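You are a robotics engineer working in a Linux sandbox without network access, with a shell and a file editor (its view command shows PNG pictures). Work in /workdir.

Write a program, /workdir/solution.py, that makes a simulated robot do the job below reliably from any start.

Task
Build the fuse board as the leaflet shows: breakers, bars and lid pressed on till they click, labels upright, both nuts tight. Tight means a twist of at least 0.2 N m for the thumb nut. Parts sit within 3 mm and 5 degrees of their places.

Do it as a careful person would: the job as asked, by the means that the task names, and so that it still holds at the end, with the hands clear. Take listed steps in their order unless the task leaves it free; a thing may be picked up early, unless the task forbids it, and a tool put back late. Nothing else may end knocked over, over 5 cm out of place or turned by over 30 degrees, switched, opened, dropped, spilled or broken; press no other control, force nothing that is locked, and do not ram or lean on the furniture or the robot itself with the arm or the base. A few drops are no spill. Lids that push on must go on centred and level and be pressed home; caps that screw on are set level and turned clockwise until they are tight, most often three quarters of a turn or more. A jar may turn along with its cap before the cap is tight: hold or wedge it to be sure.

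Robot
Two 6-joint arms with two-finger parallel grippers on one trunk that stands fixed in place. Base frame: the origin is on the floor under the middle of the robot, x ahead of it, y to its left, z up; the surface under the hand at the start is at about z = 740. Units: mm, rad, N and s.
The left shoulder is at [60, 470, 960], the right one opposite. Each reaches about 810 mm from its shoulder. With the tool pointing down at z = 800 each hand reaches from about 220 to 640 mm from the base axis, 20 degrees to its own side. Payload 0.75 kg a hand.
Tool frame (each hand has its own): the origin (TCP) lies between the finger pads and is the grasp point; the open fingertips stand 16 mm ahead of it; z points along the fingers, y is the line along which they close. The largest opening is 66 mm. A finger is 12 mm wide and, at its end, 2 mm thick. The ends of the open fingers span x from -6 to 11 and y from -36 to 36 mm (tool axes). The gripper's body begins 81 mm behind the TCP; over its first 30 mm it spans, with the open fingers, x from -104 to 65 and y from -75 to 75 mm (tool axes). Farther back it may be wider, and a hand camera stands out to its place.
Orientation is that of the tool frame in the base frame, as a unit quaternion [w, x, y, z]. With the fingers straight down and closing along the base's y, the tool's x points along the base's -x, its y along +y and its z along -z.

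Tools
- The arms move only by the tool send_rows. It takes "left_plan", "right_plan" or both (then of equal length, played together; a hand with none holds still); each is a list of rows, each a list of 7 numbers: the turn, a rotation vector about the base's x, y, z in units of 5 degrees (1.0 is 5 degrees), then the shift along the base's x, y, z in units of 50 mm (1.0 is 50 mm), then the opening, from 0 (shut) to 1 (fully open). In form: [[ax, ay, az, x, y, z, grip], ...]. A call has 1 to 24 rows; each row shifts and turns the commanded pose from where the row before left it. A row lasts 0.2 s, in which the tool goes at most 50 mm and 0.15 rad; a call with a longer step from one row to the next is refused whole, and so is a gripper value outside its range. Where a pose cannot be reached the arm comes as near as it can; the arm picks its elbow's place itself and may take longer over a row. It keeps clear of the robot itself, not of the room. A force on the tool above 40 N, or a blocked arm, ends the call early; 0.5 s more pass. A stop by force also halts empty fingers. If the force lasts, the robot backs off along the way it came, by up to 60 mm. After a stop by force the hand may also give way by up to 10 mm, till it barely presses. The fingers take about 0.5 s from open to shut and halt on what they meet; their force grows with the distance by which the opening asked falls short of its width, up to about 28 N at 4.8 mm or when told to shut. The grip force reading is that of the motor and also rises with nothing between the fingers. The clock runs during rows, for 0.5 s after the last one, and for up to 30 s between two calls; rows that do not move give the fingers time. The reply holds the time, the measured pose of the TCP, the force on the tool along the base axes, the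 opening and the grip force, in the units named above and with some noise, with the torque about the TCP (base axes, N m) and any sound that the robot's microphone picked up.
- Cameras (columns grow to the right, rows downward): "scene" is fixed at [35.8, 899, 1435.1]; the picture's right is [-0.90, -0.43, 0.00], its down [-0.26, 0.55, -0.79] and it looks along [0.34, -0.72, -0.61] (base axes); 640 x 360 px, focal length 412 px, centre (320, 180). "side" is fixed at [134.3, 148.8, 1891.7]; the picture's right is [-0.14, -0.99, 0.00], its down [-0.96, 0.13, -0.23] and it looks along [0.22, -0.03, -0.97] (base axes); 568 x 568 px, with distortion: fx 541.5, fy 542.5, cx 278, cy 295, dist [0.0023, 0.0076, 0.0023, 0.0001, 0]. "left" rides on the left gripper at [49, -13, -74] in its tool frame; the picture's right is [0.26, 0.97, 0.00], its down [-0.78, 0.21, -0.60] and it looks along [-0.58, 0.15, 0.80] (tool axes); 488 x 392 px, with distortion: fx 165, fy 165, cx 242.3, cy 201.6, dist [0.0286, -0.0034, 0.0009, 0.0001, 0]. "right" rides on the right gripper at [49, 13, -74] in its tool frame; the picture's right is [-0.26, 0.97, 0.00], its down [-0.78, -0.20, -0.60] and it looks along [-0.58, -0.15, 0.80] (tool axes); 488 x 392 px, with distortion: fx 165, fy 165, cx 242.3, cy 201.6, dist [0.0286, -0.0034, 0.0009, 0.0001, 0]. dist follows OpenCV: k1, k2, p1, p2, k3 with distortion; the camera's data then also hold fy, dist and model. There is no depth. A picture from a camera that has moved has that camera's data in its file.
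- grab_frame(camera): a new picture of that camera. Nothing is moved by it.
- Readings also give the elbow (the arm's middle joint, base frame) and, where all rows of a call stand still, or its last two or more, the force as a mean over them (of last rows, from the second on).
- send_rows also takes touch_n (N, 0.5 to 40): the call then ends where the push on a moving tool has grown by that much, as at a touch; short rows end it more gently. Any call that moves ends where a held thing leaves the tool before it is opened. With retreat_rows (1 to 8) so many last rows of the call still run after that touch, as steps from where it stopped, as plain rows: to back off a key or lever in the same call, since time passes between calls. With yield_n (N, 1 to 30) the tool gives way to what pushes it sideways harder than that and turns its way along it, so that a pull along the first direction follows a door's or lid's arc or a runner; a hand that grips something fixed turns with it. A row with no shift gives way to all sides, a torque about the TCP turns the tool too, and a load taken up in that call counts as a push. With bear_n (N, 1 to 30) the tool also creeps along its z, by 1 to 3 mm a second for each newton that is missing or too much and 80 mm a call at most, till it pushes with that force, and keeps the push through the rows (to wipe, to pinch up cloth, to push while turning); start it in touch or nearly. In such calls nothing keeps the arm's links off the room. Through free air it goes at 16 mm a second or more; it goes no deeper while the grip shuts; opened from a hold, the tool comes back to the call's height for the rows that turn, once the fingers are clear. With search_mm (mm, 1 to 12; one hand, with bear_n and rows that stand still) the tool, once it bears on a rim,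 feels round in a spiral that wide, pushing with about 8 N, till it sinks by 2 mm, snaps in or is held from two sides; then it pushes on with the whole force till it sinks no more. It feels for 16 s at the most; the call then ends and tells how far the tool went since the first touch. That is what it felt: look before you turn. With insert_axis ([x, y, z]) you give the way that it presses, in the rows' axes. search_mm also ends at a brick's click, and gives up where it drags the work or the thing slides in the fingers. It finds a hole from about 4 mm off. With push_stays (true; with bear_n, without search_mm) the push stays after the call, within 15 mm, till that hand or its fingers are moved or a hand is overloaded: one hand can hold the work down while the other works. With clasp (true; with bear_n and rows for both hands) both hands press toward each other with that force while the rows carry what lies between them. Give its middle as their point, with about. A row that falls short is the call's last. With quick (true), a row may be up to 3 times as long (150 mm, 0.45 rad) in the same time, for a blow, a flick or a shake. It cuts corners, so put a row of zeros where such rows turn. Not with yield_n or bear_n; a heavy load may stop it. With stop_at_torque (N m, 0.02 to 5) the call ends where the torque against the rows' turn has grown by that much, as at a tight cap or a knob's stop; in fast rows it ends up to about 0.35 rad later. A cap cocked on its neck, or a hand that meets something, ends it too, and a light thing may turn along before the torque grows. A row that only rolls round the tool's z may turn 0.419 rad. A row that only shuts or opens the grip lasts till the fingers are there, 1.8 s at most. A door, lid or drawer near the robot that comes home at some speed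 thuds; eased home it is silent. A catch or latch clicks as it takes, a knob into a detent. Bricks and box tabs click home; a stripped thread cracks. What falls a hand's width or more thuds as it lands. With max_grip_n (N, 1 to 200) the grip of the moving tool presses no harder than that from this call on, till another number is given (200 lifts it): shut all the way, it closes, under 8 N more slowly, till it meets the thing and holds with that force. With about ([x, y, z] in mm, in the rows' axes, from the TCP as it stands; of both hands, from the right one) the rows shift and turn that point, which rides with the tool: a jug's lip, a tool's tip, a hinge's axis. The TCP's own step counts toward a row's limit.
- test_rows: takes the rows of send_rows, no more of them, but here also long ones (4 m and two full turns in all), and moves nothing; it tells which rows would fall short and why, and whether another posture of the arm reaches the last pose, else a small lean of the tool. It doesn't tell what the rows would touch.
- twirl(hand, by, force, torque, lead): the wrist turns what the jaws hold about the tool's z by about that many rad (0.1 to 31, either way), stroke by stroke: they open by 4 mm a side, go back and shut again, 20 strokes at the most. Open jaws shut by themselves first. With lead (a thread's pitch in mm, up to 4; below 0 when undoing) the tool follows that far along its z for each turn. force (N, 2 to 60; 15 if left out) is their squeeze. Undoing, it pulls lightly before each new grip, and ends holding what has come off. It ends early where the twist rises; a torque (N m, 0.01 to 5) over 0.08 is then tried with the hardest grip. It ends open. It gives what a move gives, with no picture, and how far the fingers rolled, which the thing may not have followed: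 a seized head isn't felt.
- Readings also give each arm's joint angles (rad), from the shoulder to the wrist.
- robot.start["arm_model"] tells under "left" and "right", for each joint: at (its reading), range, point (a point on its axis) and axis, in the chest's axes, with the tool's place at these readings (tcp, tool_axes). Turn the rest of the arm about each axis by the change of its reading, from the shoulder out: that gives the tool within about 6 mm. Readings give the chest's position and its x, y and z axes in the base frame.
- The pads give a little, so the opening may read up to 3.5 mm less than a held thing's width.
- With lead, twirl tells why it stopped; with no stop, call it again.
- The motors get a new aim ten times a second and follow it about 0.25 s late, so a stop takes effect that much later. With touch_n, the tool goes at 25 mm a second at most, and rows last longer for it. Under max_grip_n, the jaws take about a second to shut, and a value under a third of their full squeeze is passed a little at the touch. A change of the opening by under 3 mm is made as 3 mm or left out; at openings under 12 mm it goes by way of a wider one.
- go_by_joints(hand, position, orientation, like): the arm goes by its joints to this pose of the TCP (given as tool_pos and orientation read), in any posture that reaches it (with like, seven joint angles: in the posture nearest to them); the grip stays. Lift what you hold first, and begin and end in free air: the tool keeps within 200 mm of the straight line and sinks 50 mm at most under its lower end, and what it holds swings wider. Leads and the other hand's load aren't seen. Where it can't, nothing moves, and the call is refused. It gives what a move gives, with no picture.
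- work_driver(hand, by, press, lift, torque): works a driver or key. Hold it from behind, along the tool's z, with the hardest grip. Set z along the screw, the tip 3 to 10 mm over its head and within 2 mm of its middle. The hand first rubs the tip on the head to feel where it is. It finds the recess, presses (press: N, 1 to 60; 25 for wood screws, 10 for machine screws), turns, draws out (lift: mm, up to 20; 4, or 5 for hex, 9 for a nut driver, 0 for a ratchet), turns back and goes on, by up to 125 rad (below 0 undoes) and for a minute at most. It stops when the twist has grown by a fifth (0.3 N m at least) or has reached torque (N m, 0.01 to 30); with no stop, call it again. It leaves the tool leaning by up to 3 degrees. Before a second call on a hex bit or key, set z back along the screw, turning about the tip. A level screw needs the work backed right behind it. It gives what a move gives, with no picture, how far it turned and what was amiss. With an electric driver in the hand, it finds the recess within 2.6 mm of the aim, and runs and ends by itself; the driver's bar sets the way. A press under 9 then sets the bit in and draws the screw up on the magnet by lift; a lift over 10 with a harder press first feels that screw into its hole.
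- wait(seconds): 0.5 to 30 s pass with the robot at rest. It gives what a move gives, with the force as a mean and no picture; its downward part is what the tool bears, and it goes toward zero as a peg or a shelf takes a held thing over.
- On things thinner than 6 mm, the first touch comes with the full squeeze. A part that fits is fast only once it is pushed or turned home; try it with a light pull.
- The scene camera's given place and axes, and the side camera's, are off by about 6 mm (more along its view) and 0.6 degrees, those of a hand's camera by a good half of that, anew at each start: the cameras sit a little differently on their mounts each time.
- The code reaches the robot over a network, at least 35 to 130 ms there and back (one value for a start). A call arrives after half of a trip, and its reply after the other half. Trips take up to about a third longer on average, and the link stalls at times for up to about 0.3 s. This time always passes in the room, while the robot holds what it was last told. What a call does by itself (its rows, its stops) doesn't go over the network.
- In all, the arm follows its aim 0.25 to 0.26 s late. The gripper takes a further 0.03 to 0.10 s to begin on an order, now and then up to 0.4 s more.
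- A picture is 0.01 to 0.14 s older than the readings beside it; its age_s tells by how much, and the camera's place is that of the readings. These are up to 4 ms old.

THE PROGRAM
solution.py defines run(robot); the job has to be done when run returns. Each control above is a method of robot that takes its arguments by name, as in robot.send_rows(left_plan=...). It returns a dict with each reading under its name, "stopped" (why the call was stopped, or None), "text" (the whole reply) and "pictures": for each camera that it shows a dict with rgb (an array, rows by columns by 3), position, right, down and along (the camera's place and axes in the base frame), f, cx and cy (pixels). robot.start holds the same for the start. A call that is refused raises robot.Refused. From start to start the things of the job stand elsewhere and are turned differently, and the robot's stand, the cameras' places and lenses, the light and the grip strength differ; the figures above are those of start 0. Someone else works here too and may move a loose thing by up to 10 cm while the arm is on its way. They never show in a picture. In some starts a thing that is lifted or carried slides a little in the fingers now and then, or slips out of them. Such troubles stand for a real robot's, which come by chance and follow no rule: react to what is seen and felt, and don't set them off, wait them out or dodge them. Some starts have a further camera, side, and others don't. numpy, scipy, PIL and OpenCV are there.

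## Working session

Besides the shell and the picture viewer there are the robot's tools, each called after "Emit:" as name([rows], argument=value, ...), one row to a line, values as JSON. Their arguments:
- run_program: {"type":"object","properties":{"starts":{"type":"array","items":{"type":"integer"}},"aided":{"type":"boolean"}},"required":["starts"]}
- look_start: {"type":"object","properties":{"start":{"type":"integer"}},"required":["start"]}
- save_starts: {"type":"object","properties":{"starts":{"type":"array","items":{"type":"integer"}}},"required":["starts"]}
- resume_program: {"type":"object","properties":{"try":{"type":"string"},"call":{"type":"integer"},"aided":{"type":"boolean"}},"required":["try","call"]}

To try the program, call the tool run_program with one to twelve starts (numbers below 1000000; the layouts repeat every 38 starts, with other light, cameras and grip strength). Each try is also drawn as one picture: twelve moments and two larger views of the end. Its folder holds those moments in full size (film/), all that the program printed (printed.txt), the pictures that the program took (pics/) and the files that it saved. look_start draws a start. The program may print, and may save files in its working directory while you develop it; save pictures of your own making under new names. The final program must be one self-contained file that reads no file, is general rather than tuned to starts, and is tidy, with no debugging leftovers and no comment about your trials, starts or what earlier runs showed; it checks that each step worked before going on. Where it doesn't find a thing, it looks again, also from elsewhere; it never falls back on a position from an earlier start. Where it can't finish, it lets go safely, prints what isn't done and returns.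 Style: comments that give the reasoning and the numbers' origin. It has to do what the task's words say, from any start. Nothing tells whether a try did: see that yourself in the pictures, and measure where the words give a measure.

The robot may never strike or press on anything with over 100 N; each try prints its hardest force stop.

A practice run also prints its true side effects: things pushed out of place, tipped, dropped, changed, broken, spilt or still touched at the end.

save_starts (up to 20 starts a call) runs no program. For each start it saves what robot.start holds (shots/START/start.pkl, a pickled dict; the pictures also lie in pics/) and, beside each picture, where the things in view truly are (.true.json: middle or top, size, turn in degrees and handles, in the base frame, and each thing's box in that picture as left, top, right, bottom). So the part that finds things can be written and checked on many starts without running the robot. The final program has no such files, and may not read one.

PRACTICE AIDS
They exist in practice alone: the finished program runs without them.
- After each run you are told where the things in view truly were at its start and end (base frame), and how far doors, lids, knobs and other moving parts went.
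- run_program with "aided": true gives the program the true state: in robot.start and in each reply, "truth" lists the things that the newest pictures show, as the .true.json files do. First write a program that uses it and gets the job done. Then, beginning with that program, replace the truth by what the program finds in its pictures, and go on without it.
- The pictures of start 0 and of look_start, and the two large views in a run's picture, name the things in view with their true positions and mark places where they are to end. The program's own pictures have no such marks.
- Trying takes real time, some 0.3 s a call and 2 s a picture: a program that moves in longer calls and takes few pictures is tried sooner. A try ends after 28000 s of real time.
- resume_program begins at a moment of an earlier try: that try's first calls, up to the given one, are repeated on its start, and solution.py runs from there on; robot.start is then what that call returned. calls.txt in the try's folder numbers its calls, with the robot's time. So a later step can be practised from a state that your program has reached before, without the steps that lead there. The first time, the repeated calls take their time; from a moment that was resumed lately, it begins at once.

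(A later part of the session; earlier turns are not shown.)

```bash
cd /workdir; cat src/60_plan.py
```

```text
# ---------------------------------------------------------------- planning

BAR_HOLDS = ([(Y, 55.5, (x, 0, 19), abs(x) / 4) for x in (0, 2.5, -2.5)] + [(X, 13.4, (0, 0, 19), 0.5)]
             + [(Z, 33.4, (x, 0, 16.7), 2) for x in (2.5, -2.5)])
# Where a part may be held: the line along which the jaws close, its width there, the middle of the pads, and a
# cost. Holds beside the middle keep the fingertips off the mat where a thin part lies flat.
HOLDS = {
    **{kind: [(X, 44.2, (0, y, 58.5), 0.6 * (y != 0)) for y in (0, 3 * slots, -3 * slots)]
       + [(Y, 18 * slots - 1.5, (0, 0, 56), 1)]
       + [(Z, 47.3, (x, y, 23.6), 3) for x in (33, -33) for y in (3 * slots, -3 * slots)] for kind, (slots, _) in MODULES.items()},
    'neutral': BAR_HOLDS, 'earth': BAR_HOLDS,
    'grommet': [(X, 12.6, (0, 0, z), 0) for z in (13.5, 9)]
    + [(axis, width, (x, 0, 11.2), 0.5) for axis, width in ((Y, 28.5), (Z, 22.4)) for x in (2.5, -2.5)],
    'sleeve': [(X, 15.8, (0, y, z), abs(y) / 4) for y in (0, 2.5, -2.5) for z in (10, 30)] + [(Z, 39.8, (0, 0, 19.9), 4)],
    'nut': [(X, 25.3, (0, 0, z), 0) for z in (5.5, 10.5)] + [(Z, NUT_HEIGHT, (0, 0, 8), 4)],
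    # The comb's teeth leave room for a finger only at the ends of its spine. A tooth serves to set it upright.
    'comb': [(X, 9.8, (0, y, 19.5), 0) for y in (75.5, -75.5)] + [(Y, 7.2, (13, y, 23.2), 6) for y in (9, -9)]
    + [(Z, 23.8, (2, 0, 11.9), 2)],
    'cover': [(X, 8.4, (x, 0, 43), 0) for x in (FIN_X, -FIN_X)],
    'lid': [(X, 57.3, (0, y, 14), abs(y) / 10) for y in (0, 25, -25, 50, -50)],
}
ROUND = 'sleeve', 'nut'
# The ways in which a part may be put down between two legs, if more than upright.
SET_DOWN = {'grommet': UPRIGHT + ON_END + ON_SIDE, 'neutral': UPRIGHT + ON_END, 'earth': UPRIGHT + ON_END,
            'sleeve': UPRIGHT * 3 + ON_SIDE[:1], **{kind: UPRIGHT + ON_SIDE for kind in MODULES}}
# A leg is one pick and one place. Costs are in the same units: risk and time, by judgement.
LEG_COST, CRAMP_COSTS = 8, np.array([np.inf, 7, 3, 1, 0])
HOVER, NUT_OPENING = 40, 36
# Square grasps are tried first, then those that are askew by these degrees as well.
SKEWS = (0,), (0, 7, -7, 13, -13)
DOWN = np.diag([-1., 1, -1])
ATTITUDES = np.array([rot(spin(2, towards * DEG) @ X * lean * DEG) @ spin(2, yaw * DEG) @ DOWN
                      for lean in range(0, 64, 7) for towards in range(0, 360, 15) for yaw in range(0, 360, 30)])


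def overturned(kind):
    """The turn that stands a part on its head in the same place."""
    middle = SHAPES[kind].middle
    return pose(p=middle) @ pose(rot(X * np.pi)) @ pose(p=-middle)


def spins(kind):
    """Turns of a round part, which make no difference to it. Half a turn will do: the jaws are alike."""
    return pose(spin(2, np.arange(0, 180, 15) * DEG if kind in ROUND else np.zeros(1)))


def ways_round(kind):
    """The ways round in which a part fits its seat. Labels, levers and the comb's teeth leave only one."""
    if kind in ROUND:
        return np.vstack([spins(kind), overturned(kind) @ spins(kind)])
    return np.array([np.eye(4)] + [HALF_TURN] * (kind in ('grommet', 'neutral', 'earth', 'blank', 'cover', 'lid')))


@functools.cache
def grasps_of(kind, skews):
    """The poses of the tool in a part's frame at which only the pads meet the part, with width and cost.
    Jaws that close askew by a few degrees still hold by friction, and each degree adds 3 mm to the reach."""
    found, angles = [], np.arange(0, 360, 7.5) * DEG
    for (axis, width, point, cost), sense, skew in itertools.product(HOLDS[kind], (1, -1), skews):
        across = np.roll(axis, 1)
        R = rot(np.outer(angles, axis)) @ np.c_[np.cross(sense * axis, across), sense * axis, across]
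        R = R @ spin(0, skew * DEG)
        poses, width = pose(R, point - R @ PADS), width / np.cos(skew * DEG) + 0.12 * abs(skew)
        points = place(poses, balls_at(min(width + PLAY, OPEN)))
        clear = (SHAPES[kind].outside(points.reshape(-1, 3)).reshape(len(poses), -1) > RADII + 0.3).all(1)
        found += [(T, width, cost + (skew / 6) ** 2) for T in poses[clear]]
    return tuple(np.array(column) for column in zip(*found))


# A hand takes a part, which lies at start, in a grasp and brings it to goal: its seat, if the leg is the last.
Leg = collections.namedtuple('Leg', 'cost hand part start grasp width goal last')


class Planner:
    """Weighs poses of the hands among all things but one part, and finds that part's way to its seat."""

    def __init__(self, scene, part=None):
        self.scene, self.part, self.names = scene, part, list(scene.hands)
        self.room = Room([thing for thing in scene.things if thing is not part] + scene.hazards)

    def effort(self, T, widths, rise):
        """The cost for either hand of being at poses T, and of coming there from rise mm above."""
        slack = np.array([hand.tool.slack(T, rise) for hand in self.scene.hands.values()])
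        leeway, some = np.zeros(len(T), int), np.flatnonzero(slack.max(0) > 0)
        leeway[some] = self.room.leeway(T[some], np.minimum(np.broadcast_to(widths, len(T))[some] + PLAY, OPEN))
        # Best are fingers that point down, jaws that close level and a camera that looks down on the work.
        bearing = 4 * (1 + T[:, 2, 2]) + 6 * T[:, 2, 1] ** 2 + 2 * (1 + T[:, 2, :3] @ (-0.6, 0, 0.8))
        return np.where(slack > 0, bearing + CRAMP_COSTS[leeway] + 3 * np.exp(-np.abs(slack) / 0.08), np.inf)

    def costs(self, poses, grasps, widths, rise=HOVER):
        """The effort by hand, pose of the part and grasp."""
        flat = poses.reshape(-1, 4, 4)
        down, skew = (flat[:, 2, :3] @ grasps[:, :3, k].T for k in (2, 1))
        i, j = np.nonzero((down < -0.25) & (np.abs(skew) < 0.75))
        costs = np.full((2, len(flat), len(grasps)), np.inf, np.float32)
        costs[:, i, j] = self.effort(flat[i] @ grasps[j], widths[j], rise)
        return costs.reshape(2, *poses.shape[:-2], len(grasps))

    def spots(self, count):
        """Random poses of the part on bare mat, most of them where both arms reach, and the cost of each."""
        shape, tries = self.part.shape, 12 * count
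        R = spin(2, dice.uniform(0, 7, tries)) @ dice.choice(SET_DOWN.get(self.part.kind, UPRIGHT), tries)
        shoulders = place(self.scene.base.T, SHOULDER * (1, 0, 1))
        middles = np.c_[dice.triangular(MAT[0][0], MAT[0][0], MAT[0][1], tries),
                        shoulders[1] + dice.laplace(0, 150, tries)]
        poses = pose(R, np.c_[middles - (R @ shape.middle)[:, :2], -(R @ shape.hull.T)[:, 2].min(1)])
        points = place(poses, np.vstack([shape.hull, shape.spots[::2]])) * (1, 1, 0)
        on_mat = (SHAPES['mat'].outside(points.reshape(-1, 3) - 4 * Z).reshape(tries, -1) < -3.9).all(1)
        some = np.flatnonzero(on_mat & (self.room.headroom(points, 0, 8) >= 0))[:count]
        return poses[some], 1.0 * (self.room.headroom(points[some], 0, 18) < 0)

    def starts(self):
        """The part's pose, in all turns that are the same to it. One of them has a round part's x level."""
        T = self.part.T
        if self.part.kind in ROUND:
            T = T @ pose(spin(2, np.arctan2(-T[2, 0], T[2, 1])))
        return T @ spins(self.part.kind)

    def first_leg(self, seat, rise, skews, count=500):
        """The first leg of the cheapest way to a seat, by up to three places on the mat."""
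        kind, (grasps, widths, charges) = self.part.kind, grasps_of(self.part.kind, skews)
        starts, seats = self.starts(), seat @ ways_round(kind)
        picking, seating = self.costs(starts, grasps, widths), self.costs(seats, grasps, widths, rise)
        # By hand and grasp: the cost of the rest of the way once the part is held so, and where it goes next.
        direct = seating.min(1)
        onward, via, opening = direct, None, picking.min(1) + charges + LEG_COST
        if (opening + direct).min() > opening.min() + direct.min() + LEG_COST + 2:
            spots, crowding = self.spots(count // 4 if kind in ROUND else count)
            spots = spots[:, None] @ spins(kind)
            there = self.costs(spots, grasps, widths)
            for _ in range(3 * (len(spots) > 0)):
                beyond = (there + (charges + LEG_COST + onward)[:, None, None]).min((0, 2, 3)) + crowding
                via = (there + beyond[:, None, None]).reshape(2, -1, len(grasps))
                onward = np.minimum(direct, via.min(1))
        h, g = np.unravel_index((opening + onward).argmin(), direct.shape)
        last = direct[h, g] <= onward[h, g]
        goal = seats[seating[h, :, g].argmin()] if last else spots.reshape(-1, 4, 4)[via[h, :, g].argmin()]
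        return Leg((opening + onward)[h, g], self.names[h], self.part, starts[picking[h, :, g].argmin()],
                   grasps[g], widths[g], goal, last)

    def any_spot(self, grasps, widths, so_far, shunned):
        """The best hand, grasp and spot for putting the part down, away from a point. so_far is by hand and grasp."""
        spots, crowding = self.spots(400)
        crowding += np.maximum(130 - norm(place(spots, self.part.shape.middle) - shunned, axis=1), 0) / 5
        total = self.costs(spots, grasps, widths) + crowding[:, None] + so_far[:, None]
        if not np.isfinite(total).any():
            raise Trouble(f'there is no place to put the {self.part.kind} down')
        h, s, g = np.unravel_index(total.argmin(), total.shape)
        return h, g, spots[s]

    def leg_aside(self, shunned):
        grasps, widths, charges = grasps_of(self.part.kind, SKEWS[-1])
        starts = self.starts()
        picking = self.costs(starts, grasps, widths)
        h, g, spot = self.any_spot(grasps, widths, picking.min(1) + charges, shunned)
        return Leg(0, self.names[h], self.part, starts[picking[h, :, g].argmin()], grasps[g], widths[g], spot, False)

    def can_pick(self):
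        return np.isfinite(self.costs(self.starts(), *grasps_of(self.part.kind, SKEWS[-1])[:2])).any()

    def pointing(self, point, tip, opening, rise, charge):
        """The best hand and pose for having the tool's point tip at a point. charge adds to the attitudes' costs."""
        T = pose(ATTITUDES, point - ATTITUDES @ tip)
        total = self.effort(T, opening - PLAY, rise) + charge
        if not np.isfinite(total).any():
            raise Trouble(f'no hand reaches {np.round(point)}')
        h, k = np.unravel_index(total.argmin(), total.shape)
        return self.names[h], T[k]

    def strokes(self, seat):
        """The hand and the row of poses, clockwise about a nut's seat, that give the longest stroke."""
        grasps, widths, _ = grasps_of('nut', SKEWS[0])
        grasps = grasps[(place(grasps, PADS)[:, 2] > NUT_HEIGHT / 2 + 1) & (grasps[:, 2, 2] < -0.55)]
        # Two laps, so that no stroke is cut in two where the angles begin anew.
        nuts = seat @ pose(spin(2, -np.arange(0, 720, 5) * DEG))
        costs = self.costs(nuts, grasps, np.full(len(grasps), NUT_OPENING - PLAY))
        best = 0, None, None
        for h, g in np.ndindex(2, len(grasps)):
            q = self.scene.hands[self.names[h]].tool.joints(nuts @ grasps[g])
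            smooth = np.r_[True, np.abs(np.diff(q, axis=0)).max(1) < 0.3]
            fine = np.r_[False, (costs[h, :, g] < 9) & smooth, False]
            for first, end in np.flatnonzero(np.diff(fine)).reshape(-1, 2):
                worth = min(end - first, 48) / (4 + costs[h, first:end, g].mean())
                if worth > best[0] and end - first > 5:
                    spare = max(end - first - 48, 0) // 2
                    best = worth, self.names[h], nuts[first + spare:end - spare] @ grasps[g]
        if not best[0]:
            raise Trouble('no hand can turn the nut')
        return best[1:]
```

```bash
cd /workdir; cat src/10_base.py src/20_shape.py src/25_parts.py
```

```text
import collections
import contextlib
import functools
import itertools
import re

import cv2
import numpy as np
from scipy.spatial import ConvexHull
from scipy.spatial.transform import Rotation

X, Y, Z = np.eye(3)
DEG = np.pi / 180
norm = np.linalg.norm
dice = np.random.default_rng(0)


# ---------------------------------------------------------------- poses

def rot(vector):
    """Matrix of a rotation vector, or matrices of several."""
    vector = np.asarray(vector, float)
    return cv2.Rodrigues(vector)[0] if vector.ndim == 1 else Rotation.from_rotvec(vector).as_matrix()


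def turn_of(R):
    """Rotation vector of a matrix, or of the matrix in a pose."""
    return Rotation.from_matrix(R[..., :3, :3]).as_rotvec()


def pose(R=np.eye(3), p=(0, 0, 0)):
    """A pose as a 4 x 4 matrix. This and the functions below also take stacks of poses."""
    T = np.zeros(np.broadcast_shapes(np.shape(R)[:-2], np.shape(p)[:-1]) + (4, 4))
    T[..., :3, :3], T[..., :3, 3], T[..., 3, 3] = R, p, 1
    return T


def inv(T):
    R = T[..., :3, :3].swapaxes(-1, -2)
    return pose(R, -(R @ T[..., :3, 3:])[..., 0])


def place(T, points):
    """Points carried by a pose."""
    shift = T[:3, 3] if T.ndim == 2 else T[:, None, :3, 3] if np.ndim(points) > 1 else T[:, :3, 3]
    return points @ T[..., :3, :3].swapaxes(-1, -2) + shift


def nudged(T, step):
    """A pose shifted by step[:3] and turned about its own origin by step[3:], in the outer frame's axes."""
    return pose(rot(step[..., 3:]) @ T[..., :3, :3], T[..., :3, 3] + step[..., :3])


def shifted(T, shift):
    return pose(T[..., :3, :3], T[..., :3, 3] + shift)


def gap(A, B):
    """The step that nudges A into B."""
    return np.r_[B[:3, 3] - A[:3, 3], turn_of(B[:3, :3] @ A[:3, :3].T)]


def unit(v):
    return v / np.maximum(norm(v, axis=-1, keepdims=True), 1e-9)


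def dot(a, b):
    return np.einsum('...i,...i', a, b)


def spreads(shift, degrees):
    """Six standard deviations of a pose, from one or three in mm and one or three in degrees."""
    return np.r_[np.broadcast_to(shift, 3), np.broadcast_to(degrees, 3) * DEG]


def climb(score, starts, spread, rounds, keep=12, brood=40, settle=lambda poses: poses):
    """Random search for the poses that score best: the leaders breed in ever smaller steps. Best first."""
    poses, marks = starts, score(starts)
    for k in range(rounds):
        leaders = np.argsort(-marks)[:keep]
        parents = np.repeat(poses[leaders], brood, 0)
        young = settle(nudged(parents, dice.normal(size=(len(parents), 6)) * spread * 0.65 ** k))
        poses, marks = np.vstack([poses[leaders], young]), np.r_[marks[leaders], score(young)]
    return poses[np.argsort(-marks)]


# ---------------------------------------------------------------- shapes

# Colours (RGB) of faces that look up, in a picture whose colour cast has been taken out.
PAINT = {
    'none': (120, 120, 120), 'mat': (77, 107, 93), 'wood': (175, 145, 108), 'white': (205, 206, 208),
    'black': (42, 42, 41), 'red': (188, 60, 55), 'yellow': (235, 210, 68), 'orange': (208, 124, 58),
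    'blue': (68, 108, 190), 'green': (72, 155, 92), 'grey': (140, 147, 157), 'copper': (180, 115, 66),
    'brass': (170, 136, 42), 'steel': (160, 162, 165), 'smoke': (81, 94, 84), 'hole': (14, 14, 14),
    'mirror': (130, 130, 60),
}
COLOUR = {name: k for k, name in enumerate(PAINT)}
RGB = np.array(list(PAINT.values()), np.float32)
MOST_FACES = 14


def box(xs, ys, zs, colour, solid=True):
    """A box by its spans; a lone number is a width about zero. What isn't solid is only print on a face."""
    spans = [(-s / 2, s / 2) if np.isscalar(s) else s for s in (xs, ys, zs)]
    return np.array(list(itertools.product(*spans)), float), colour, solid


def rod(a, b, across, span, colour, axis=2, solid=True):
    """A cylinder along an axis as a prism of 12 sides, whose flats and corners miss the circle alike."""
    angle = np.arange(12) * np.pi / 6
    ring = np.c_[np.cos(angle), np.sin(angle)] * across / 2 * 1.017 + (a, b)
    return np.vstack([np.insert(ring, axis, end, 1) for end in span]), colour, solid


class Shape:
    """A union of convex pieces, with points along its edges, which are what is sought in pictures."""

    def __init__(self, pieces, step=2.5):
        self.corners = [corners for corners, _, _ in pieces]
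        self.colour = np.array([COLOUR[colour] for _, colour, _ in pieces])
        self.solid = np.array([solid for _, _, solid in pieces])
        self.step = step
        self.faces = [self.faces_of(corners) for corners in self.corners]
        self.count = np.array([len(faces) for faces in self.faces])
        self.planes = np.array([np.resize(faces, (MOST_FACES, 4)) for faces in self.faces], np.float32)
        spans = [np.c_[corners.min(0), corners.max(0)] for corners in self.corners]
        self.boxes = np.array([list(itertools.product(*span)) for span in spans])
        everything = np.vstack([c for c, solid in zip(self.corners, self.solid) if solid])
        self.hull = everything[ConvexHull(everything).vertices]
        self.middle = (everything.min(0) + everything.max(0)) / 2
        self.radius = norm(self.hull - self.middle, axis=1).max()
        self.sample_edges()
        self.sample_faces()
        self.skin = np.vstack([self.hull, self.points[::max(1, len(self.points) // 90)]])

    @staticmethod
    def faces_of(corners):
        planes = ConvexHull(corners).equations
        return planes[np.unique(planes.round(4) + 0.0, axis=0, return_index=True)[1]]

    def heights(self, points):
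        """How far each point lies outside each piece, by its nearest face; below zero it is inside."""
        flat = self.planes.reshape(-1, 4)
        return (points @ flat[:, :3].T + flat[:, 3]).reshape(-1, *self.planes.shape[:2]).max(2)

    def outside(self, points):
        """How far each point is from the shape, at least."""
        return self.heights(points)[:, self.solid].min(1)

    def colour_at(self, points):
        """Colour of the last piece that holds each point, or -1."""
        inside = self.heights(points) < 0
        last = inside.shape[1] - 1 - inside[:, ::-1].argmax(1)
        return np.where(inside.any(1), self.colour[last], -1)

    def sample_edges(self):
        rows, first = [], 0
        for corners, faces in zip(self.corners, self.faces):
            touching = np.abs(corners @ faces[:, :3].T + faces[:, 3]) < 1e-3
            for f, g in itertools.combinations(range(len(faces)), 2):
                ends = np.flatnonzero(touching[:, f] & touching[:, g])
                if len(ends) == 2:
                    length = norm(corners[ends[0]] - corners[ends[1]])
                    n = int(length / self.step + 0.8) if length < 1 else max(1, round(length / self.step))
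                    rows += [(*(ends + first), (k + .5) / n, length / n, *faces[f, :3], *faces[g, :3])
                             for k in range(n)]
            first += len(corners)
        rows = np.array(rows)
        corners = np.vstack(self.corners)
        a, b = corners[rows[:, 0].astype(int)], corners[rows[:, 1].astype(int)]
        points, n1, n2 = a + (b - a) * rows[:, 2:3], rows[:, 4:7], rows[:, 7:10]
        # The four quarters round an edge tell a true edge from a buried one or a seam in a plain face.
        own, one, two, out = (self.colour_at(points + 0.03 * (s * n1 + t * n2))
                              for s, t in ((-1, -1), (1, -1), (-1, 1), (1, 1)))
        buried = (one >= 0) & (two >= 0) & (out >= 0)
        seam = (out < 0) & (((one == own) & (two < 0)) | ((two == own) & (one < 0)))
        smooth = dot(n1, n2) > 0.8
        keep = ~buried & (~seam | smooth)
        keep &= np.isin(np.arange(len(rows)), np.unique(points.round(2), axis=0, return_index=True)[1])
        self.recipe = rows[keep, :3]
        self.points, self.along, self.lengths = points[keep], unit(b - a)[keep], rows[keep, 3]
        self.n1, self.n2, self.smooth = n1[keep], n2[keep], smooth[keep]
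        self.hollow = (out >= 0)[keep]

    def sample_faces(self, wanted=170):
        """Spots on the outside, each with its normal, its colour and the area that it stands for."""
        hulls = [ConvexHull(corners) for corners in self.corners]
        triangles = np.vstack([hull.points[hull.simplices] for hull in hulls])
        normals = np.vstack([hull.equations[:, :3] for hull in hulls])
        areas = norm(np.cross(triangles[:, 1] - triangles[:, 0], triangles[:, 2] - triangles[:, 0]), axis=1) / 2
        # Small pieces, which tell a part's way round, get more than their share of spots.
        share = np.sqrt(areas) / np.sqrt(areas).sum()
        chosen = np.searchsorted(np.cumsum(share), (np.arange(wanted) + 0.5) / wanted)
        spots = np.einsum('kj,kji->ki', dice.dirichlet((2, 2, 2), wanted), triangles[chosen])
        outside = self.colour_at(spots + 0.05 * normals[chosen]) < 0
        chosen, self.spots = chosen[outside], spots[outside]
        self.facing, self.areas = normals[chosen], (areas / share / wanted)[chosen]
        self.tints = self.colour_at(self.spots - 0.01 * self.facing)


# ---------------------------------------------------------------- the things of the job
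# All places are given in the housing's frame: its origin is in the middle of the housing's underside, on the
# mat; x points away from the robot, y to its left. A part's own frame is that of its seat, with the origin in
# the middle of its underside. The sizes (mm) were measured by fitting these shapes to hand camera pictures.

FLOOR, WALL_TOP, SILL, BOSS_TOP, STUD_TOP = 4, 28, 8, 20, 73
STUDS, NOTCHES, SOCKETS = (122, -122), (70, 0, -70), (48, -48)
NOTCH_X, SOCKET_X, TROUGH_X, TROUGH_FLOOR = -85.3, 63.7, -50.4, 29
MAT = (-232, 106.6), (-404, 463), (-8, 0)
TABLE = (-271, 420), (-566, 640), (-38, -8)
NOSE_TOP, COVER_TOP, FIN_X, NUT_HEIGHT = 67.3, 34.4, 54.8, 16


def both(span):
    return span, (-span[1], -span[0])


def fence(xs, ys, zs, thick, colour):
    """Four walls whose outsides span xs and ys."""
    return [box((xs[0], xs[0] + thick), ys, zs, colour), box((xs[1] - thick, xs[1]), ys, zs, colour),
            box(xs, (ys[0], ys[0] + thick), zs, colour), box(xs, (ys[1] - thick, ys[1]), zs, colour)]


def housing_pieces():
    front, ends = (-87, -83.7), [140] + [y + side for y in NOTCHES for side in (11.6, -11.6)] + [-140]
    trough = (TROUGH_X - 8.6, TROUGH_X + 8.6), (-85.7, 85.7)
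    pieces = [box(174, 280, (0, FLOOR), 'white'), box((83.7, 87), 280, (0, WALL_TOP), 'white'),
              box(front, 280, (0, SILL), 'white'), box(35.6, 180.8, (FLOOR, 11.4), 'steel'),
              box(*trough, (FLOOR, TROUGH_FLOOR), 'white'), *fence(*trough, (TROUGH_FLOOR, 37.3), 2.5, 'white')]
    pieces += [box(front, ends[k:k + 2], (0, WALL_TOP), 'white') for k in (0, 2, 4, 6)]
    pieces += [box(174, ys, (0, WALL_TOP), 'white') for ys in both((136.7, 140))]
    pieces += [box(39.2, ys, (FLOOR, 21.2), 'black') for ys in both((90.4, 97.6))]
    for y in STUDS:
        pieces += [rod(0, y, 18, (FLOOR, BOSS_TOP), 'white'), rod(0, y, 6, (BOSS_TOP, STUD_TOP), 'white')]
    for y, colour in zip(SOCKETS, ('blue', 'green')):
        pieces += fence((SOCKET_X - 10, SOCKET_X + 10), (y - 31, y + 31), (FLOOR, 12.8), 2, colour)
    return pieces


def module_pieces(slots, colour):
    """A module for the rail, whose slots are 18 mm apart. Its label is on the far side, its lever on the near."""
    width = 18 * slots - 1.5
    pieces = [box(80.7, width, (7.4, 47.3), 'white'), box(44.2, width, (47.3, NOSE_TOP), colour)]
    pieces += [box(xs, width, (0, 7.4), 'white') for xs in both((18.3, 40.35))]
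    if colour != 'grey':
        pieces += [box((-13.4, -6.4), width - 4, (NOSE_TOP, 75.7), 'black'),
                   box((7.9, 18.3), width - 0.3, (NOSE_TOP, NOSE_TOP + 0.1), 'white', solid=False)]
    return pieces


def bar_pieces(colour):
    return [box(13.4, 55.5, (0, 26.4), colour), box(7.8, 52, (26.4, 33.4), 'brass')]


def cover_pieces():
    plate = (COVER_TOP - 2.5, COVER_TOP)
    pieces = [box(174, ys, plate, 'white') for ys in both((90.3, 139.8))]
    pieces += [box(xs, 279.6, plate, 'white') for xs in both((23.3, 87))]
    pieces += fence((-87, 87), (-139.8, 139.8), (0, COVER_TOP), 3, 'white')
    pieces += fence((-25.8, 25.8), (-92.8, 92.8), (COVER_TOP, 39.5), 2.5, 'white')
    pieces += [box(xs, 61.7, (COVER_TOP, 47.6), 'white') for xs in both((FIN_X - 4.2, FIN_X + 4.2))]
    return pieces + [rod(0, y, 7.4, (COVER_TOP - 1, COVER_TOP + 0.1), 'hole', solid=False) for y in STUDS]


def comb_pieces():
    copper = (22.6, 23.8)
    return ([box(9.8, 163, (0, 22.6), 'white'), box(8, 161, copper, 'copper')]
            + [box((4, 21.1), (y - 3.6, y + 3.6), copper, 'copper') for y in range(-63, 64, 18)])


def leaflet_pieces():
    """Room, in steps, for an A3 card that leans back by 30 degrees; the origin is in the middle of its foot."""
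    return [box((10 * k, 200), 480, (0, 17 * (k + 1)), 'white') for k in range(15)]


def finger_pieces(side):
    """A finger in the tool's frame, with y counted from its pad."""
    def slab(*levels):
        return np.array([(x, side * y, z) for xs, ys, z in levels for x in xs for y in ys], float), 'black', True
    waist = (-20.7, 17.8), (5, 23.1), -35
    return ([slab(((-2.35, 7.55), (0, 1.4), 15.75), waist)],
            [slab(waist, ((-28.5, 18), (6.5, 24), -57)), box(41, (7 * side, 24.5 * side), (-85, -56), 'black'),
             rod(17, -48, 22, (3.5 * side, 25.5 * side), 'black', axis=1)])


MODULES = {'main': (2, 'red'), 'trip': (2, 'yellow'), 'orange': (1, 'orange'), 'blue': (1, 'blue'),
           'green': (1, 'green'), 'blank': (1, 'grey')}
SHAPES = {
    'housing': Shape(housing_pieces(), 3.5), 'leaflet': Shape(leaflet_pieces(), 100),
    'mat': Shape([box(*MAT, 'mat')], 8), 'table': Shape([box(*TABLE, 'wood')], 10),
    **{kind: Shape(module_pieces(*sort), 2) for kind, sort in MODULES.items()},
    'neutral': Shape(bar_pieces('blue'), 2), 'earth': Shape(bar_pieces('green'), 2),
    'grommet': Shape([box(xs, 28.5, (0, 22.4), 'black') for xs in both((2.4, 6.3))]
                     + [box(4.8, 22, (3, 22.4), 'black')], 1.5),
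    'sleeve': Shape([rod(0, 0, 15.8, (0, 39.8), 'black'), rod(0, 0, 9.3, (-0.1, 39.9), 'hole', solid=False)], 1.5),
    'nut': Shape([rod(0, 0, 25.3, (0, NUT_HEIGHT), 'mirror'),
                  rod(0, 0, 25.1, (-0.1, NUT_HEIGHT + 0.1), 'brass', solid=False),
                  rod(0, 0, 5.6, (-0.2, NUT_HEIGHT + 0.2), 'hole', solid=False)], 1.5),
    'comb': Shape(comb_pieces(), 2.5), 'cover': Shape(cover_pieces(), 4),
    'lid': Shape([box(57.3, 191.2, (0, 24), 'smoke')], 4),
    'trunk': Shape([box((-300, 204), 1240, (0, 833), 'black')], 200),
    'clutter': Shape([box(1000, 1500, (0, 90), 'black')], 200),
    'palm': Shape([box(46, 150, (-111, -81), 'black')], 20),
    **{('blade', side): Shape(finger_pieces(side)[0], 2) for side in (1, -1)},
    **{('knuckle', side): Shape(finger_pieces(side)[1], 20) for side in (1, -1)},
}


def slot(first, slots=1):
    """The seat of a module on the rail, whose slots are counted from the left."""
    return pose(p=(0, 81 - 18 * (first - 1) - 9 * (slots - 1), FLOOR))


# The leaflet's steps in their order: each part with its seat.
SEATS = [*[('grommet', pose(p=(NOTCH_X, y, SILL - 3))) for y in NOTCHES],
         *[(kind, pose(p=(SOCKET_X, y, FLOOR))) for kind, y in zip(('neutral', 'earth'), SOCKETS)],
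         ('main', slot(1, 2)), ('trip', slot(3, 2)), ('orange', slot(5)), ('blue', slot(6)), ('blue', slot(7)),
         ('green', slot(8)), ('green', slot(9)), ('blank', slot(10)), ('comb', pose(p=(TROUGH_X, 0, TROUGH_FLOOR))),
         *[('sleeve', pose(p=(0, y, BOSS_TOP))) for y in STUDS], ('cover', pose(p=(0, 0, WALL_TOP))),
         *[('nut', pose(p=(0, y, WALL_TOP + COVER_TOP))) for y in STUDS], ('lid', pose(p=(0, 0, WALL_TOP + COVER_TOP)))]
```

```bash
cd /workdir; cat src/40_arm.py src/45_scene.py src/48_room.py
```

```text
# ---------------------------------------------------------------- the arms

# Links (mm) as robot.start["arm_model"] gives them: the elbow is 300 along and 60 off the upper arm.
SHOULDER, ELBOW, FOREARM, HAND = np.array([60, 470, 960.]), np.array([60, 0, 300.]), 300, 199.7
TOOL_AXES = np.array([[0, 0, 1.], [0, 1, 0], [-1, 0, 0]])
# The joints' ranges less a margin. The elbow is straight at 0.2 rad and the wrist at 0, where neither steers.
LOWEST = np.array([-1.2, -1.6, 0.42, -2.2, 0.22, -2.95])
HIGHEST = np.array([1.9, 1.19, 2.75, 2.2, 2.1, 2.95])
OPEN = 66
# The middle of what the pads hold, in the tool's frame: near the fingertips, which meet first.
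PADS, FINGERTIP = np.array([2, 0, 10.]), np.array([2.6, 0, 15.75])
# Beyond its lasting offset, a joint lies about this far (rad) off its reading: an encoder's step.
WANDER = 0.0015


def spin(axis, angle):
    """Matrices of turns about x, y or z (0, 1, 2)."""
    R = np.zeros(np.shape(angle) + (3, 3))
    a, b = (axis + 1) % 3, (axis + 2) % 3
    R[..., axis, axis] = 1
    R[..., a, a] = R[..., b, b] = np.cos(angle)
    R[..., b, a] = np.sin(angle)
    R[..., a, b] = -R[..., b, a]
    return R


class Tool(Frame):
    """The true pose of a hand. Each joint lies off its reading by a lasting offset and by a smaller part, its
    wander, which changes as the arm moves; the pictures correct both."""

    def __init__(self, side, base):
        self.side, self.parent = side, base
        self.shoulder = SHOULDER * (1, -side, 1)
        self.q, self.offset, self.wander = np.zeros((3, 6))
        self.known = None, None

    def chain(self, q):
        """The tool's pose in the base frame at joint angles q, the joints' axes and a point on each."""
        s, q = self.side, np.moveaxis(q, -1, 0)
        swivel = spin(2, s * q[0])
        upper = swivel @ spin(1, q[1])
        fore = upper @ spin(1, q[2] - np.pi / 2)
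        rolled = fore @ spin(0, s * q[3])
        hand = rolled @ spin(1, q[4])
        elbow = self.shoulder + upper @ ELBOW
        wrist = elbow + fore[..., 0] * FOREARM
        T = pose(hand @ spin(0, s * q[5]) @ TOOL_AXES, wrist + hand[..., 0] * HAND)
        axes = s * swivel[..., 2], swivel[..., 1], swivel[..., 1], s * fore[..., 0], rolled[..., 1], s * hand[..., 0]
        return T, axes, (self.shoulder, self.shoulder, elbow, wrist, wrist, wrist)

    def solve(self, T):
        """Joint angles, elbow up, for poses in the base frame. Out of reach the elbow comes out straight."""
        s, upper = self.side, norm(ELBOW)
        wrist = T[..., :3, 3] - HAND * T[..., :3, 2] - self.shoulder
        far, yaw = norm(wrist, axis=-1), np.arctan2(wrist[..., 1], wrist[..., 0])
        rise = np.arcsin(wrist[..., 2] / far)
        near_angle = np.arccos(np.clip((upper ** 2 + far ** 2 - FOREARM ** 2) / (2 * upper * far), -1, 1))
        far_angle = np.arccos(np.clip((FOREARM ** 2 + far ** 2 - upper ** 2) / (2 * FOREARM * far), -1, 1))
        lean, pitch = np.pi / 2 - rise - near_angle - np.arctan2(ELBOW[0], ELBOW[2]), far_angle - rise
        M = (spin(2, yaw) @ spin(1, pitch)).swapaxes(-1, -2) @ T[..., :3, :3] @ TOOL_AXES.T
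        return np.stack([s * yaw, lean, pitch + np.pi / 2 - lean, s * np.arctan2(M[..., 1, 0], -M[..., 2, 0]),
                         np.arccos(np.clip(M[..., 0, 0], -1, 1)), s * np.arctan2(M[..., 0, 1], M[..., 0, 2])], -1)

    @property
    def local(self):
        q = self.q + self.offset + self.wander
        if self.known[0] != q.tobytes():
            self.known = q.tobytes(), self.chain(q)
        return self.known[1][0]

    def correct(self, step):
        self.offset, self.wander = self.offset + step[:6], self.wander + step[6:]

    @property
    def mean(self):
        return self.offset, self.wander

    @mean.setter
    def mean(self, value):
        self.offset, self.wander = value

    def twists(self):
        _, axes, points = self.chain(self.q + self.offset + self.wander)
        axes = np.array(axes) @ self.parent.T[:3, :3].T
        return np.tile(np.c_[np.cross(place(self.parent.T, np.array(points)), axes), axes].T, 2)

    def at(self, q):
        """Where the hand truly is when its joints read q."""
        return self.parent.T @ self.chain(q + self.offset + self.wander)[0]

    def joints(self, T):
        """What the joints must read for the hand to be truly at T."""
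        return self.solve(inv(self.parent.T) @ T) - self.offset - self.wander

    def margin(self, q):
        """How far, in rad, readings q are from the nearest limit; below zero they are beyond it."""
        true = q + self.offset + self.wander
        return np.minimum(np.minimum(q, true) - LOWEST, HIGHEST - q).min(-1)

    def slack(self, T, rise=0):
        """The margin at many poses and straight above them, where it may be a little less."""
        wrists = T[:, :3, 3] - HAND * T[:, :3, 2] - place(self.parent.T, self.shoulder)
        slack, near = np.full(len(T), -1.0), np.flatnonzero(norm(wrists, axis=1) < norm(ELBOW) + FOREARM + 10)
        low, high = self.joints(T[near]), self.joints(shifted(T[near], Z * rise))
        slack[near] = np.minimum(self.margin(low), self.margin(high) + 0.05) - (np.abs(high - low).max(1) > 1.2)
        return slack


def read_pose(reply, name):
    w, x, y, z = reply[name + '_orientation']
    return pose(Rotation.from_quat([x, y, z, w]).as_matrix(), reply[name + '_tool_pos'])


def read_joints(reply, name):
    """The six joints that move; the third of the seven readings is a dummy."""
    return np.delete(np.array(reply[name + '_joint angles'], float), 2)


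# ---------------------------------------------------------------- the scene

def first_gain(picture):
    """A guess at the gains that take out a camera's colour cast: the palest things in view are white."""
    pixels = np.asarray(picture['rgb'], float)[::3, ::3].reshape(-1, 3)
    pale = pixels.min(1)
    return RGB[COLOUR['white']] / np.median(pixels[pale >= np.percentile(pale, 96)], 0)


class Hand:
    """What is known of one hand: its pose, the place of its camera, its opening and what it holds."""

    def __init__(self, name, scene):
        self.name, s = name, 1 if name == 'right' else -1
        self.tool = Tool(s, scene.base)
        axes = [(-.256 * s, .9667, 0), (-.776, -.2055 * s, -.5964), (-.5765, -.1527 * s, .8027)]
        self.drawn_mount = pose(Rotation.from_matrix(np.transpose(axes)).as_matrix(), (48.8, 13 * s, -74.5))
        self.mount = Frame(self.drawn_mount, self.tool)
        self.opening, self.held, self.gain, self.pictures, self.seen_at = OPEN, None, None, 0, np.zeros(6)
        # The joints read 1 to 3 degrees off; the camera sits some 3 mm and 0.3 degrees off its drawn place.
        scene.belief.admit(self.tool, np.repeat([2 * DEG, WANDER], 6))
        scene.belief.admit(self.mount, spreads((3, 2, 4), 0.35))

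    def fingers(self):
        """Both blades, then the coarser parts of the gripper, which only serve to mask what they hide."""
        sides = [(side, pose(p=Y * side * self.opening / 2)) for side in (1, -1)]
        return ([Thing(('blade', side), T, self.tool, plain=False) for side, T in sides]
                + [Thing(('knuckle', side), T, self.tool, plain=False) for side, T in sides]
                + [Thing('palm', np.eye(4), self.tool, plain=False)])


class Part(Thing):
    """A part of the board. Its pose is None while it isn't found."""

    def __init__(self, kind):
        super().__init__(kind)
        self.seat, self.last = None, None

    def lose(self):
        self.last, self.local = self.last if self.local is None else self.middle, None


class Scene:
    """All things in the mat's frame, whose origin lies under the middle of the housing."""

    def __init__(self):
        self.belief, self.bench = Belief(), Frame(np.eye(4))
        # The housing stands within the left arm's reach, on a level table whose top is at z = 740.
        self.base = Frame(pose(p=(-560, -90, -748)))
        self.belief.admit(self.base, spreads((45, 65, 3), (0.1, 0.1, 0.5)))
        self.mat, self.table, self.housing = (Thing(k, np.eye(4), self.bench) for k in ('mat', 'table', 'housing'))
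        self.belief.admit(self.housing, spreads((1, 1, 0.1), (0.02, 0.02, 0.2)))
        self.fixed, self.parts = [self.mat, self.table, self.housing], [Part(kind) for kind, _ in SEATS]
        # The leaflet stands behind the housing. It is only kept clear of, as is the robot's own trunk.
        self.hazards = [Thing('leaflet', pose(p=(165, -25, 0)), self.bench), Thing('trunk', np.eye(4), self.base)]
        self.hands = {name: Hand(name, self) for name in ('left', 'right')}

    @property
    def things(self):
        return self.fixed + [part for part in self.parts if part.local is not None]

    @property
    def loose(self):
        return [part for part in self.parts if part.local is not None and part.parent is self.bench]

    @property
    def built(self):
        return self.fixed + [part for part in self.parts if part.seat is not None]

    def share(self, edges):
        """How much of the fixed things' edges was found; where little of them shows, it counts as a half."""
        shown, matched = sum(edges.agreement(thing) for thing in self.fixed)
        return (matched + 40) / (shown + 80)

    def distrust(self, hand):
        self.belief.loosen(hand.tool, np.repeat([0.7 * DEG, 0], 6))
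        self.belief.loosen(hand.mount, spreads(0.5, 0.1))
        self.belief.loosen(self.base, spreads((4, 4, 1), (0.03, 0.03, 0.2)))

    def register(self, view):
        """Finds the mat and the housing in a picture whose camera is still much in doubt. Tells how well."""
        belief, found = self.belief, []
        before = belief.memory()
        for attempt in range(12):
            belief.recall(before)
            # The cover passes for the housing in a blurred picture, so the search starts from several places.
            if attempt:
                belief.apply(dice.multivariate_normal(belief.moved, belief.P, check_valid='ignore'))
            for step in (0.8, 0.25):
                belief.seek(view, self.things, self.fixed, step)
            found.append((self.share(belief.fit([view], self.things, self.fixed, 4)[0]), belief.memory()))
            if found[-1][0] > 0.56:
                break
        share, after = max(found, key=lambda entry: entry[0])
        belief.recall(after if share > 0.42 else before)
        return share

    def see(self, hand, picture):
        """Corrects the hand and all things that its picture shows. Returns the edges that were sought."""
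        belief, tool = self.belief, hand.tool
        tool.q = tool.solve(camera_pose(picture) @ inv(hand.drawn_mount))
        kept = 0.9 * np.exp(-norm(tool.q - hand.seen_at) / 0.5)
        belief.fade(tool, np.repeat([1, kept], 6), WANDER)
        tool.wander, hand.seen_at = tool.wander * kept, tool.q
        view = View(picture, hand.mount, first_gain(picture) if hand.gain is None else hand.gain, hand.fingers())
        sought = self.things
        if hand.pictures == 0:
            belief.seek(view, [], view.riders[:2], 1.2)
            belief.fit([view], [], view.riders[:2], 3)
        if hand.pictures < 4 and hand.held is None:
            sought += view.riders[:2]
        if belief.doubt(hand.mount, self.bench, place(view.T, Z * 200)) > 6:
            self.register(view)
        before = belief.memory()
        edges = belief.fit([view], self.things, sought)[0]
        if self.share(edges) < 0.3:
            # The mat and the housing aren't where they should be: what is known of this arm may be wrong.
            after, share = belief.memory(), self.share(edges)
            belief.recall(before)
            self.distrust(hand)
            if self.register(view) > share + 0.15:
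                edges = belief.fit([view], self.things, sought)[0]
            else:
                belief.recall(after)
        if hand.pictures < 4:
            hand.gain = self.true_gain(view)
            view.balance(hand.gain)
        if hand.pictures < 2:
            # The first pictures are taken from afar, where a wrong edge is easily matched.
            self.distrust(hand)
        hand.pictures += 1
        return edges

    def true_gain(self, view):
        """The gains that give the mat its known colour, averaged with those of the pictures before."""
        grid, _, colour, tones = view.render(self.things, 8)
        mat = colour == COLOUR['mat']
        if mat.sum() < 100:
            return view.gain
        return np.sqrt(view.gain * np.median(tones[mat] / (view.read(grid, view.raw)[mat] + 0.5), 0))


# ---------------------------------------------------------------- room for the hand

def gripper_balls():
    """Balls that fill the gripper: middle in the tool's frame, radius, and the finger (1, -1) that carries it."""
    finger = [(17, 14.5, -48, 11), (10, 16, -70, 12), (-10, 16, -70, 12)]
    for z in (15.5, 12, 8, 3, -3, -10, -18, -26, -35, -45, -55):
        back, front, inner, outer = (np.interp(-z, (-15.75, 35, 57), ends) for ends in
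                                     ((-2.35, -20.7, -28.5), (7.55, 17.8, 18), (0, 5, 6.5), (1.4, 23.1, 24)))
        r = min(int((15.75 - z) / 12), 4)
        finger += [(x, y, z, r) for x in np.linspace(back + r, front - r, int((front - back) / (6 + 2 * r)) + 2)
                   for y in (inner + r, outer - r)]
    rail = [(x, y, -96, 15) for x in (-8, 8) for y in range(-60, 61, 20)]
    camera = [ball for side in (1, -1) for ball in ((54, 14 * side, -82, 17), (32, 10 * side, -95, 15))]
    body = [(-84, 0, -130, 28), (-50, 0, -145, 22), (0, 0, -140, 38), (0, 0, -200, 45)]
    balls = np.array([(x, side * y, z, r, side) for x, y, z, r in finger for side in (1, -1)]
                     + [(*ball, 0) for ball in rail + camera + body], np.float32)
    return balls[:, :3], balls[:, 3].astype(np.int32), balls[:, 4]


BALLS, RADII, CARRIERS = gripper_balls()
# The jaws open by at least this much more than what they hold: twice the error of a move on either side.
PLAY = 6
# The room that a hand may have to spare, in steps.
SPARES = 0, 2, 4, 7


def balls_at(opening):
    return BALLS + np.multiply.outer(np.multiply.outer(opening, CARRIERS / 2), Y).astype(np.float32)


class Room(Relief):
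    """A relief with copies in which all things have grown sideways by 0 to 60 mm."""

    def __init__(self, things):
        super().__init__(things)
        self.grown = np.empty((61, *self.map.shape), np.uint8)
        self.grown[0] = np.clip(self.map + 10.5, 0, 255)
        for k in range(60):
            # Crosses and squares by turns add up to an octagon.
            kernel = cv2.getStructuringElement(cv2.MORPH_RECT if k % 2 else cv2.MORPH_CROSS, (3, 3))
            self.grown[k + 1] = cv2.dilate(self.grown[k], kernel)

    def headroom(self, points, radii, spare):
        """How far the lowest of some balls is above whatever is under it or within spare mm of that."""
        return (points[..., 2] - radii + 10 - self.grown[(radii + spare, *self.cells(points))]).min(-1)

    def leeway(self, T, openings):
        """For hands at many poses: how many of the steps of spare room each has. None means that it collides."""
        steps = np.zeros(len(T), int)
        for first in range(0, len(T), 1000):
            some = np.arange(first, min(first + 1000, len(T)))
            points = place(T[some].astype(np.float32), balls_at(openings[some]))
            for spare in SPARES:
                free = self.headroom(points, RADII, spare) > 0.3
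                some, points = some[free], points[free]
                steps[some] += 1
        return steps
```

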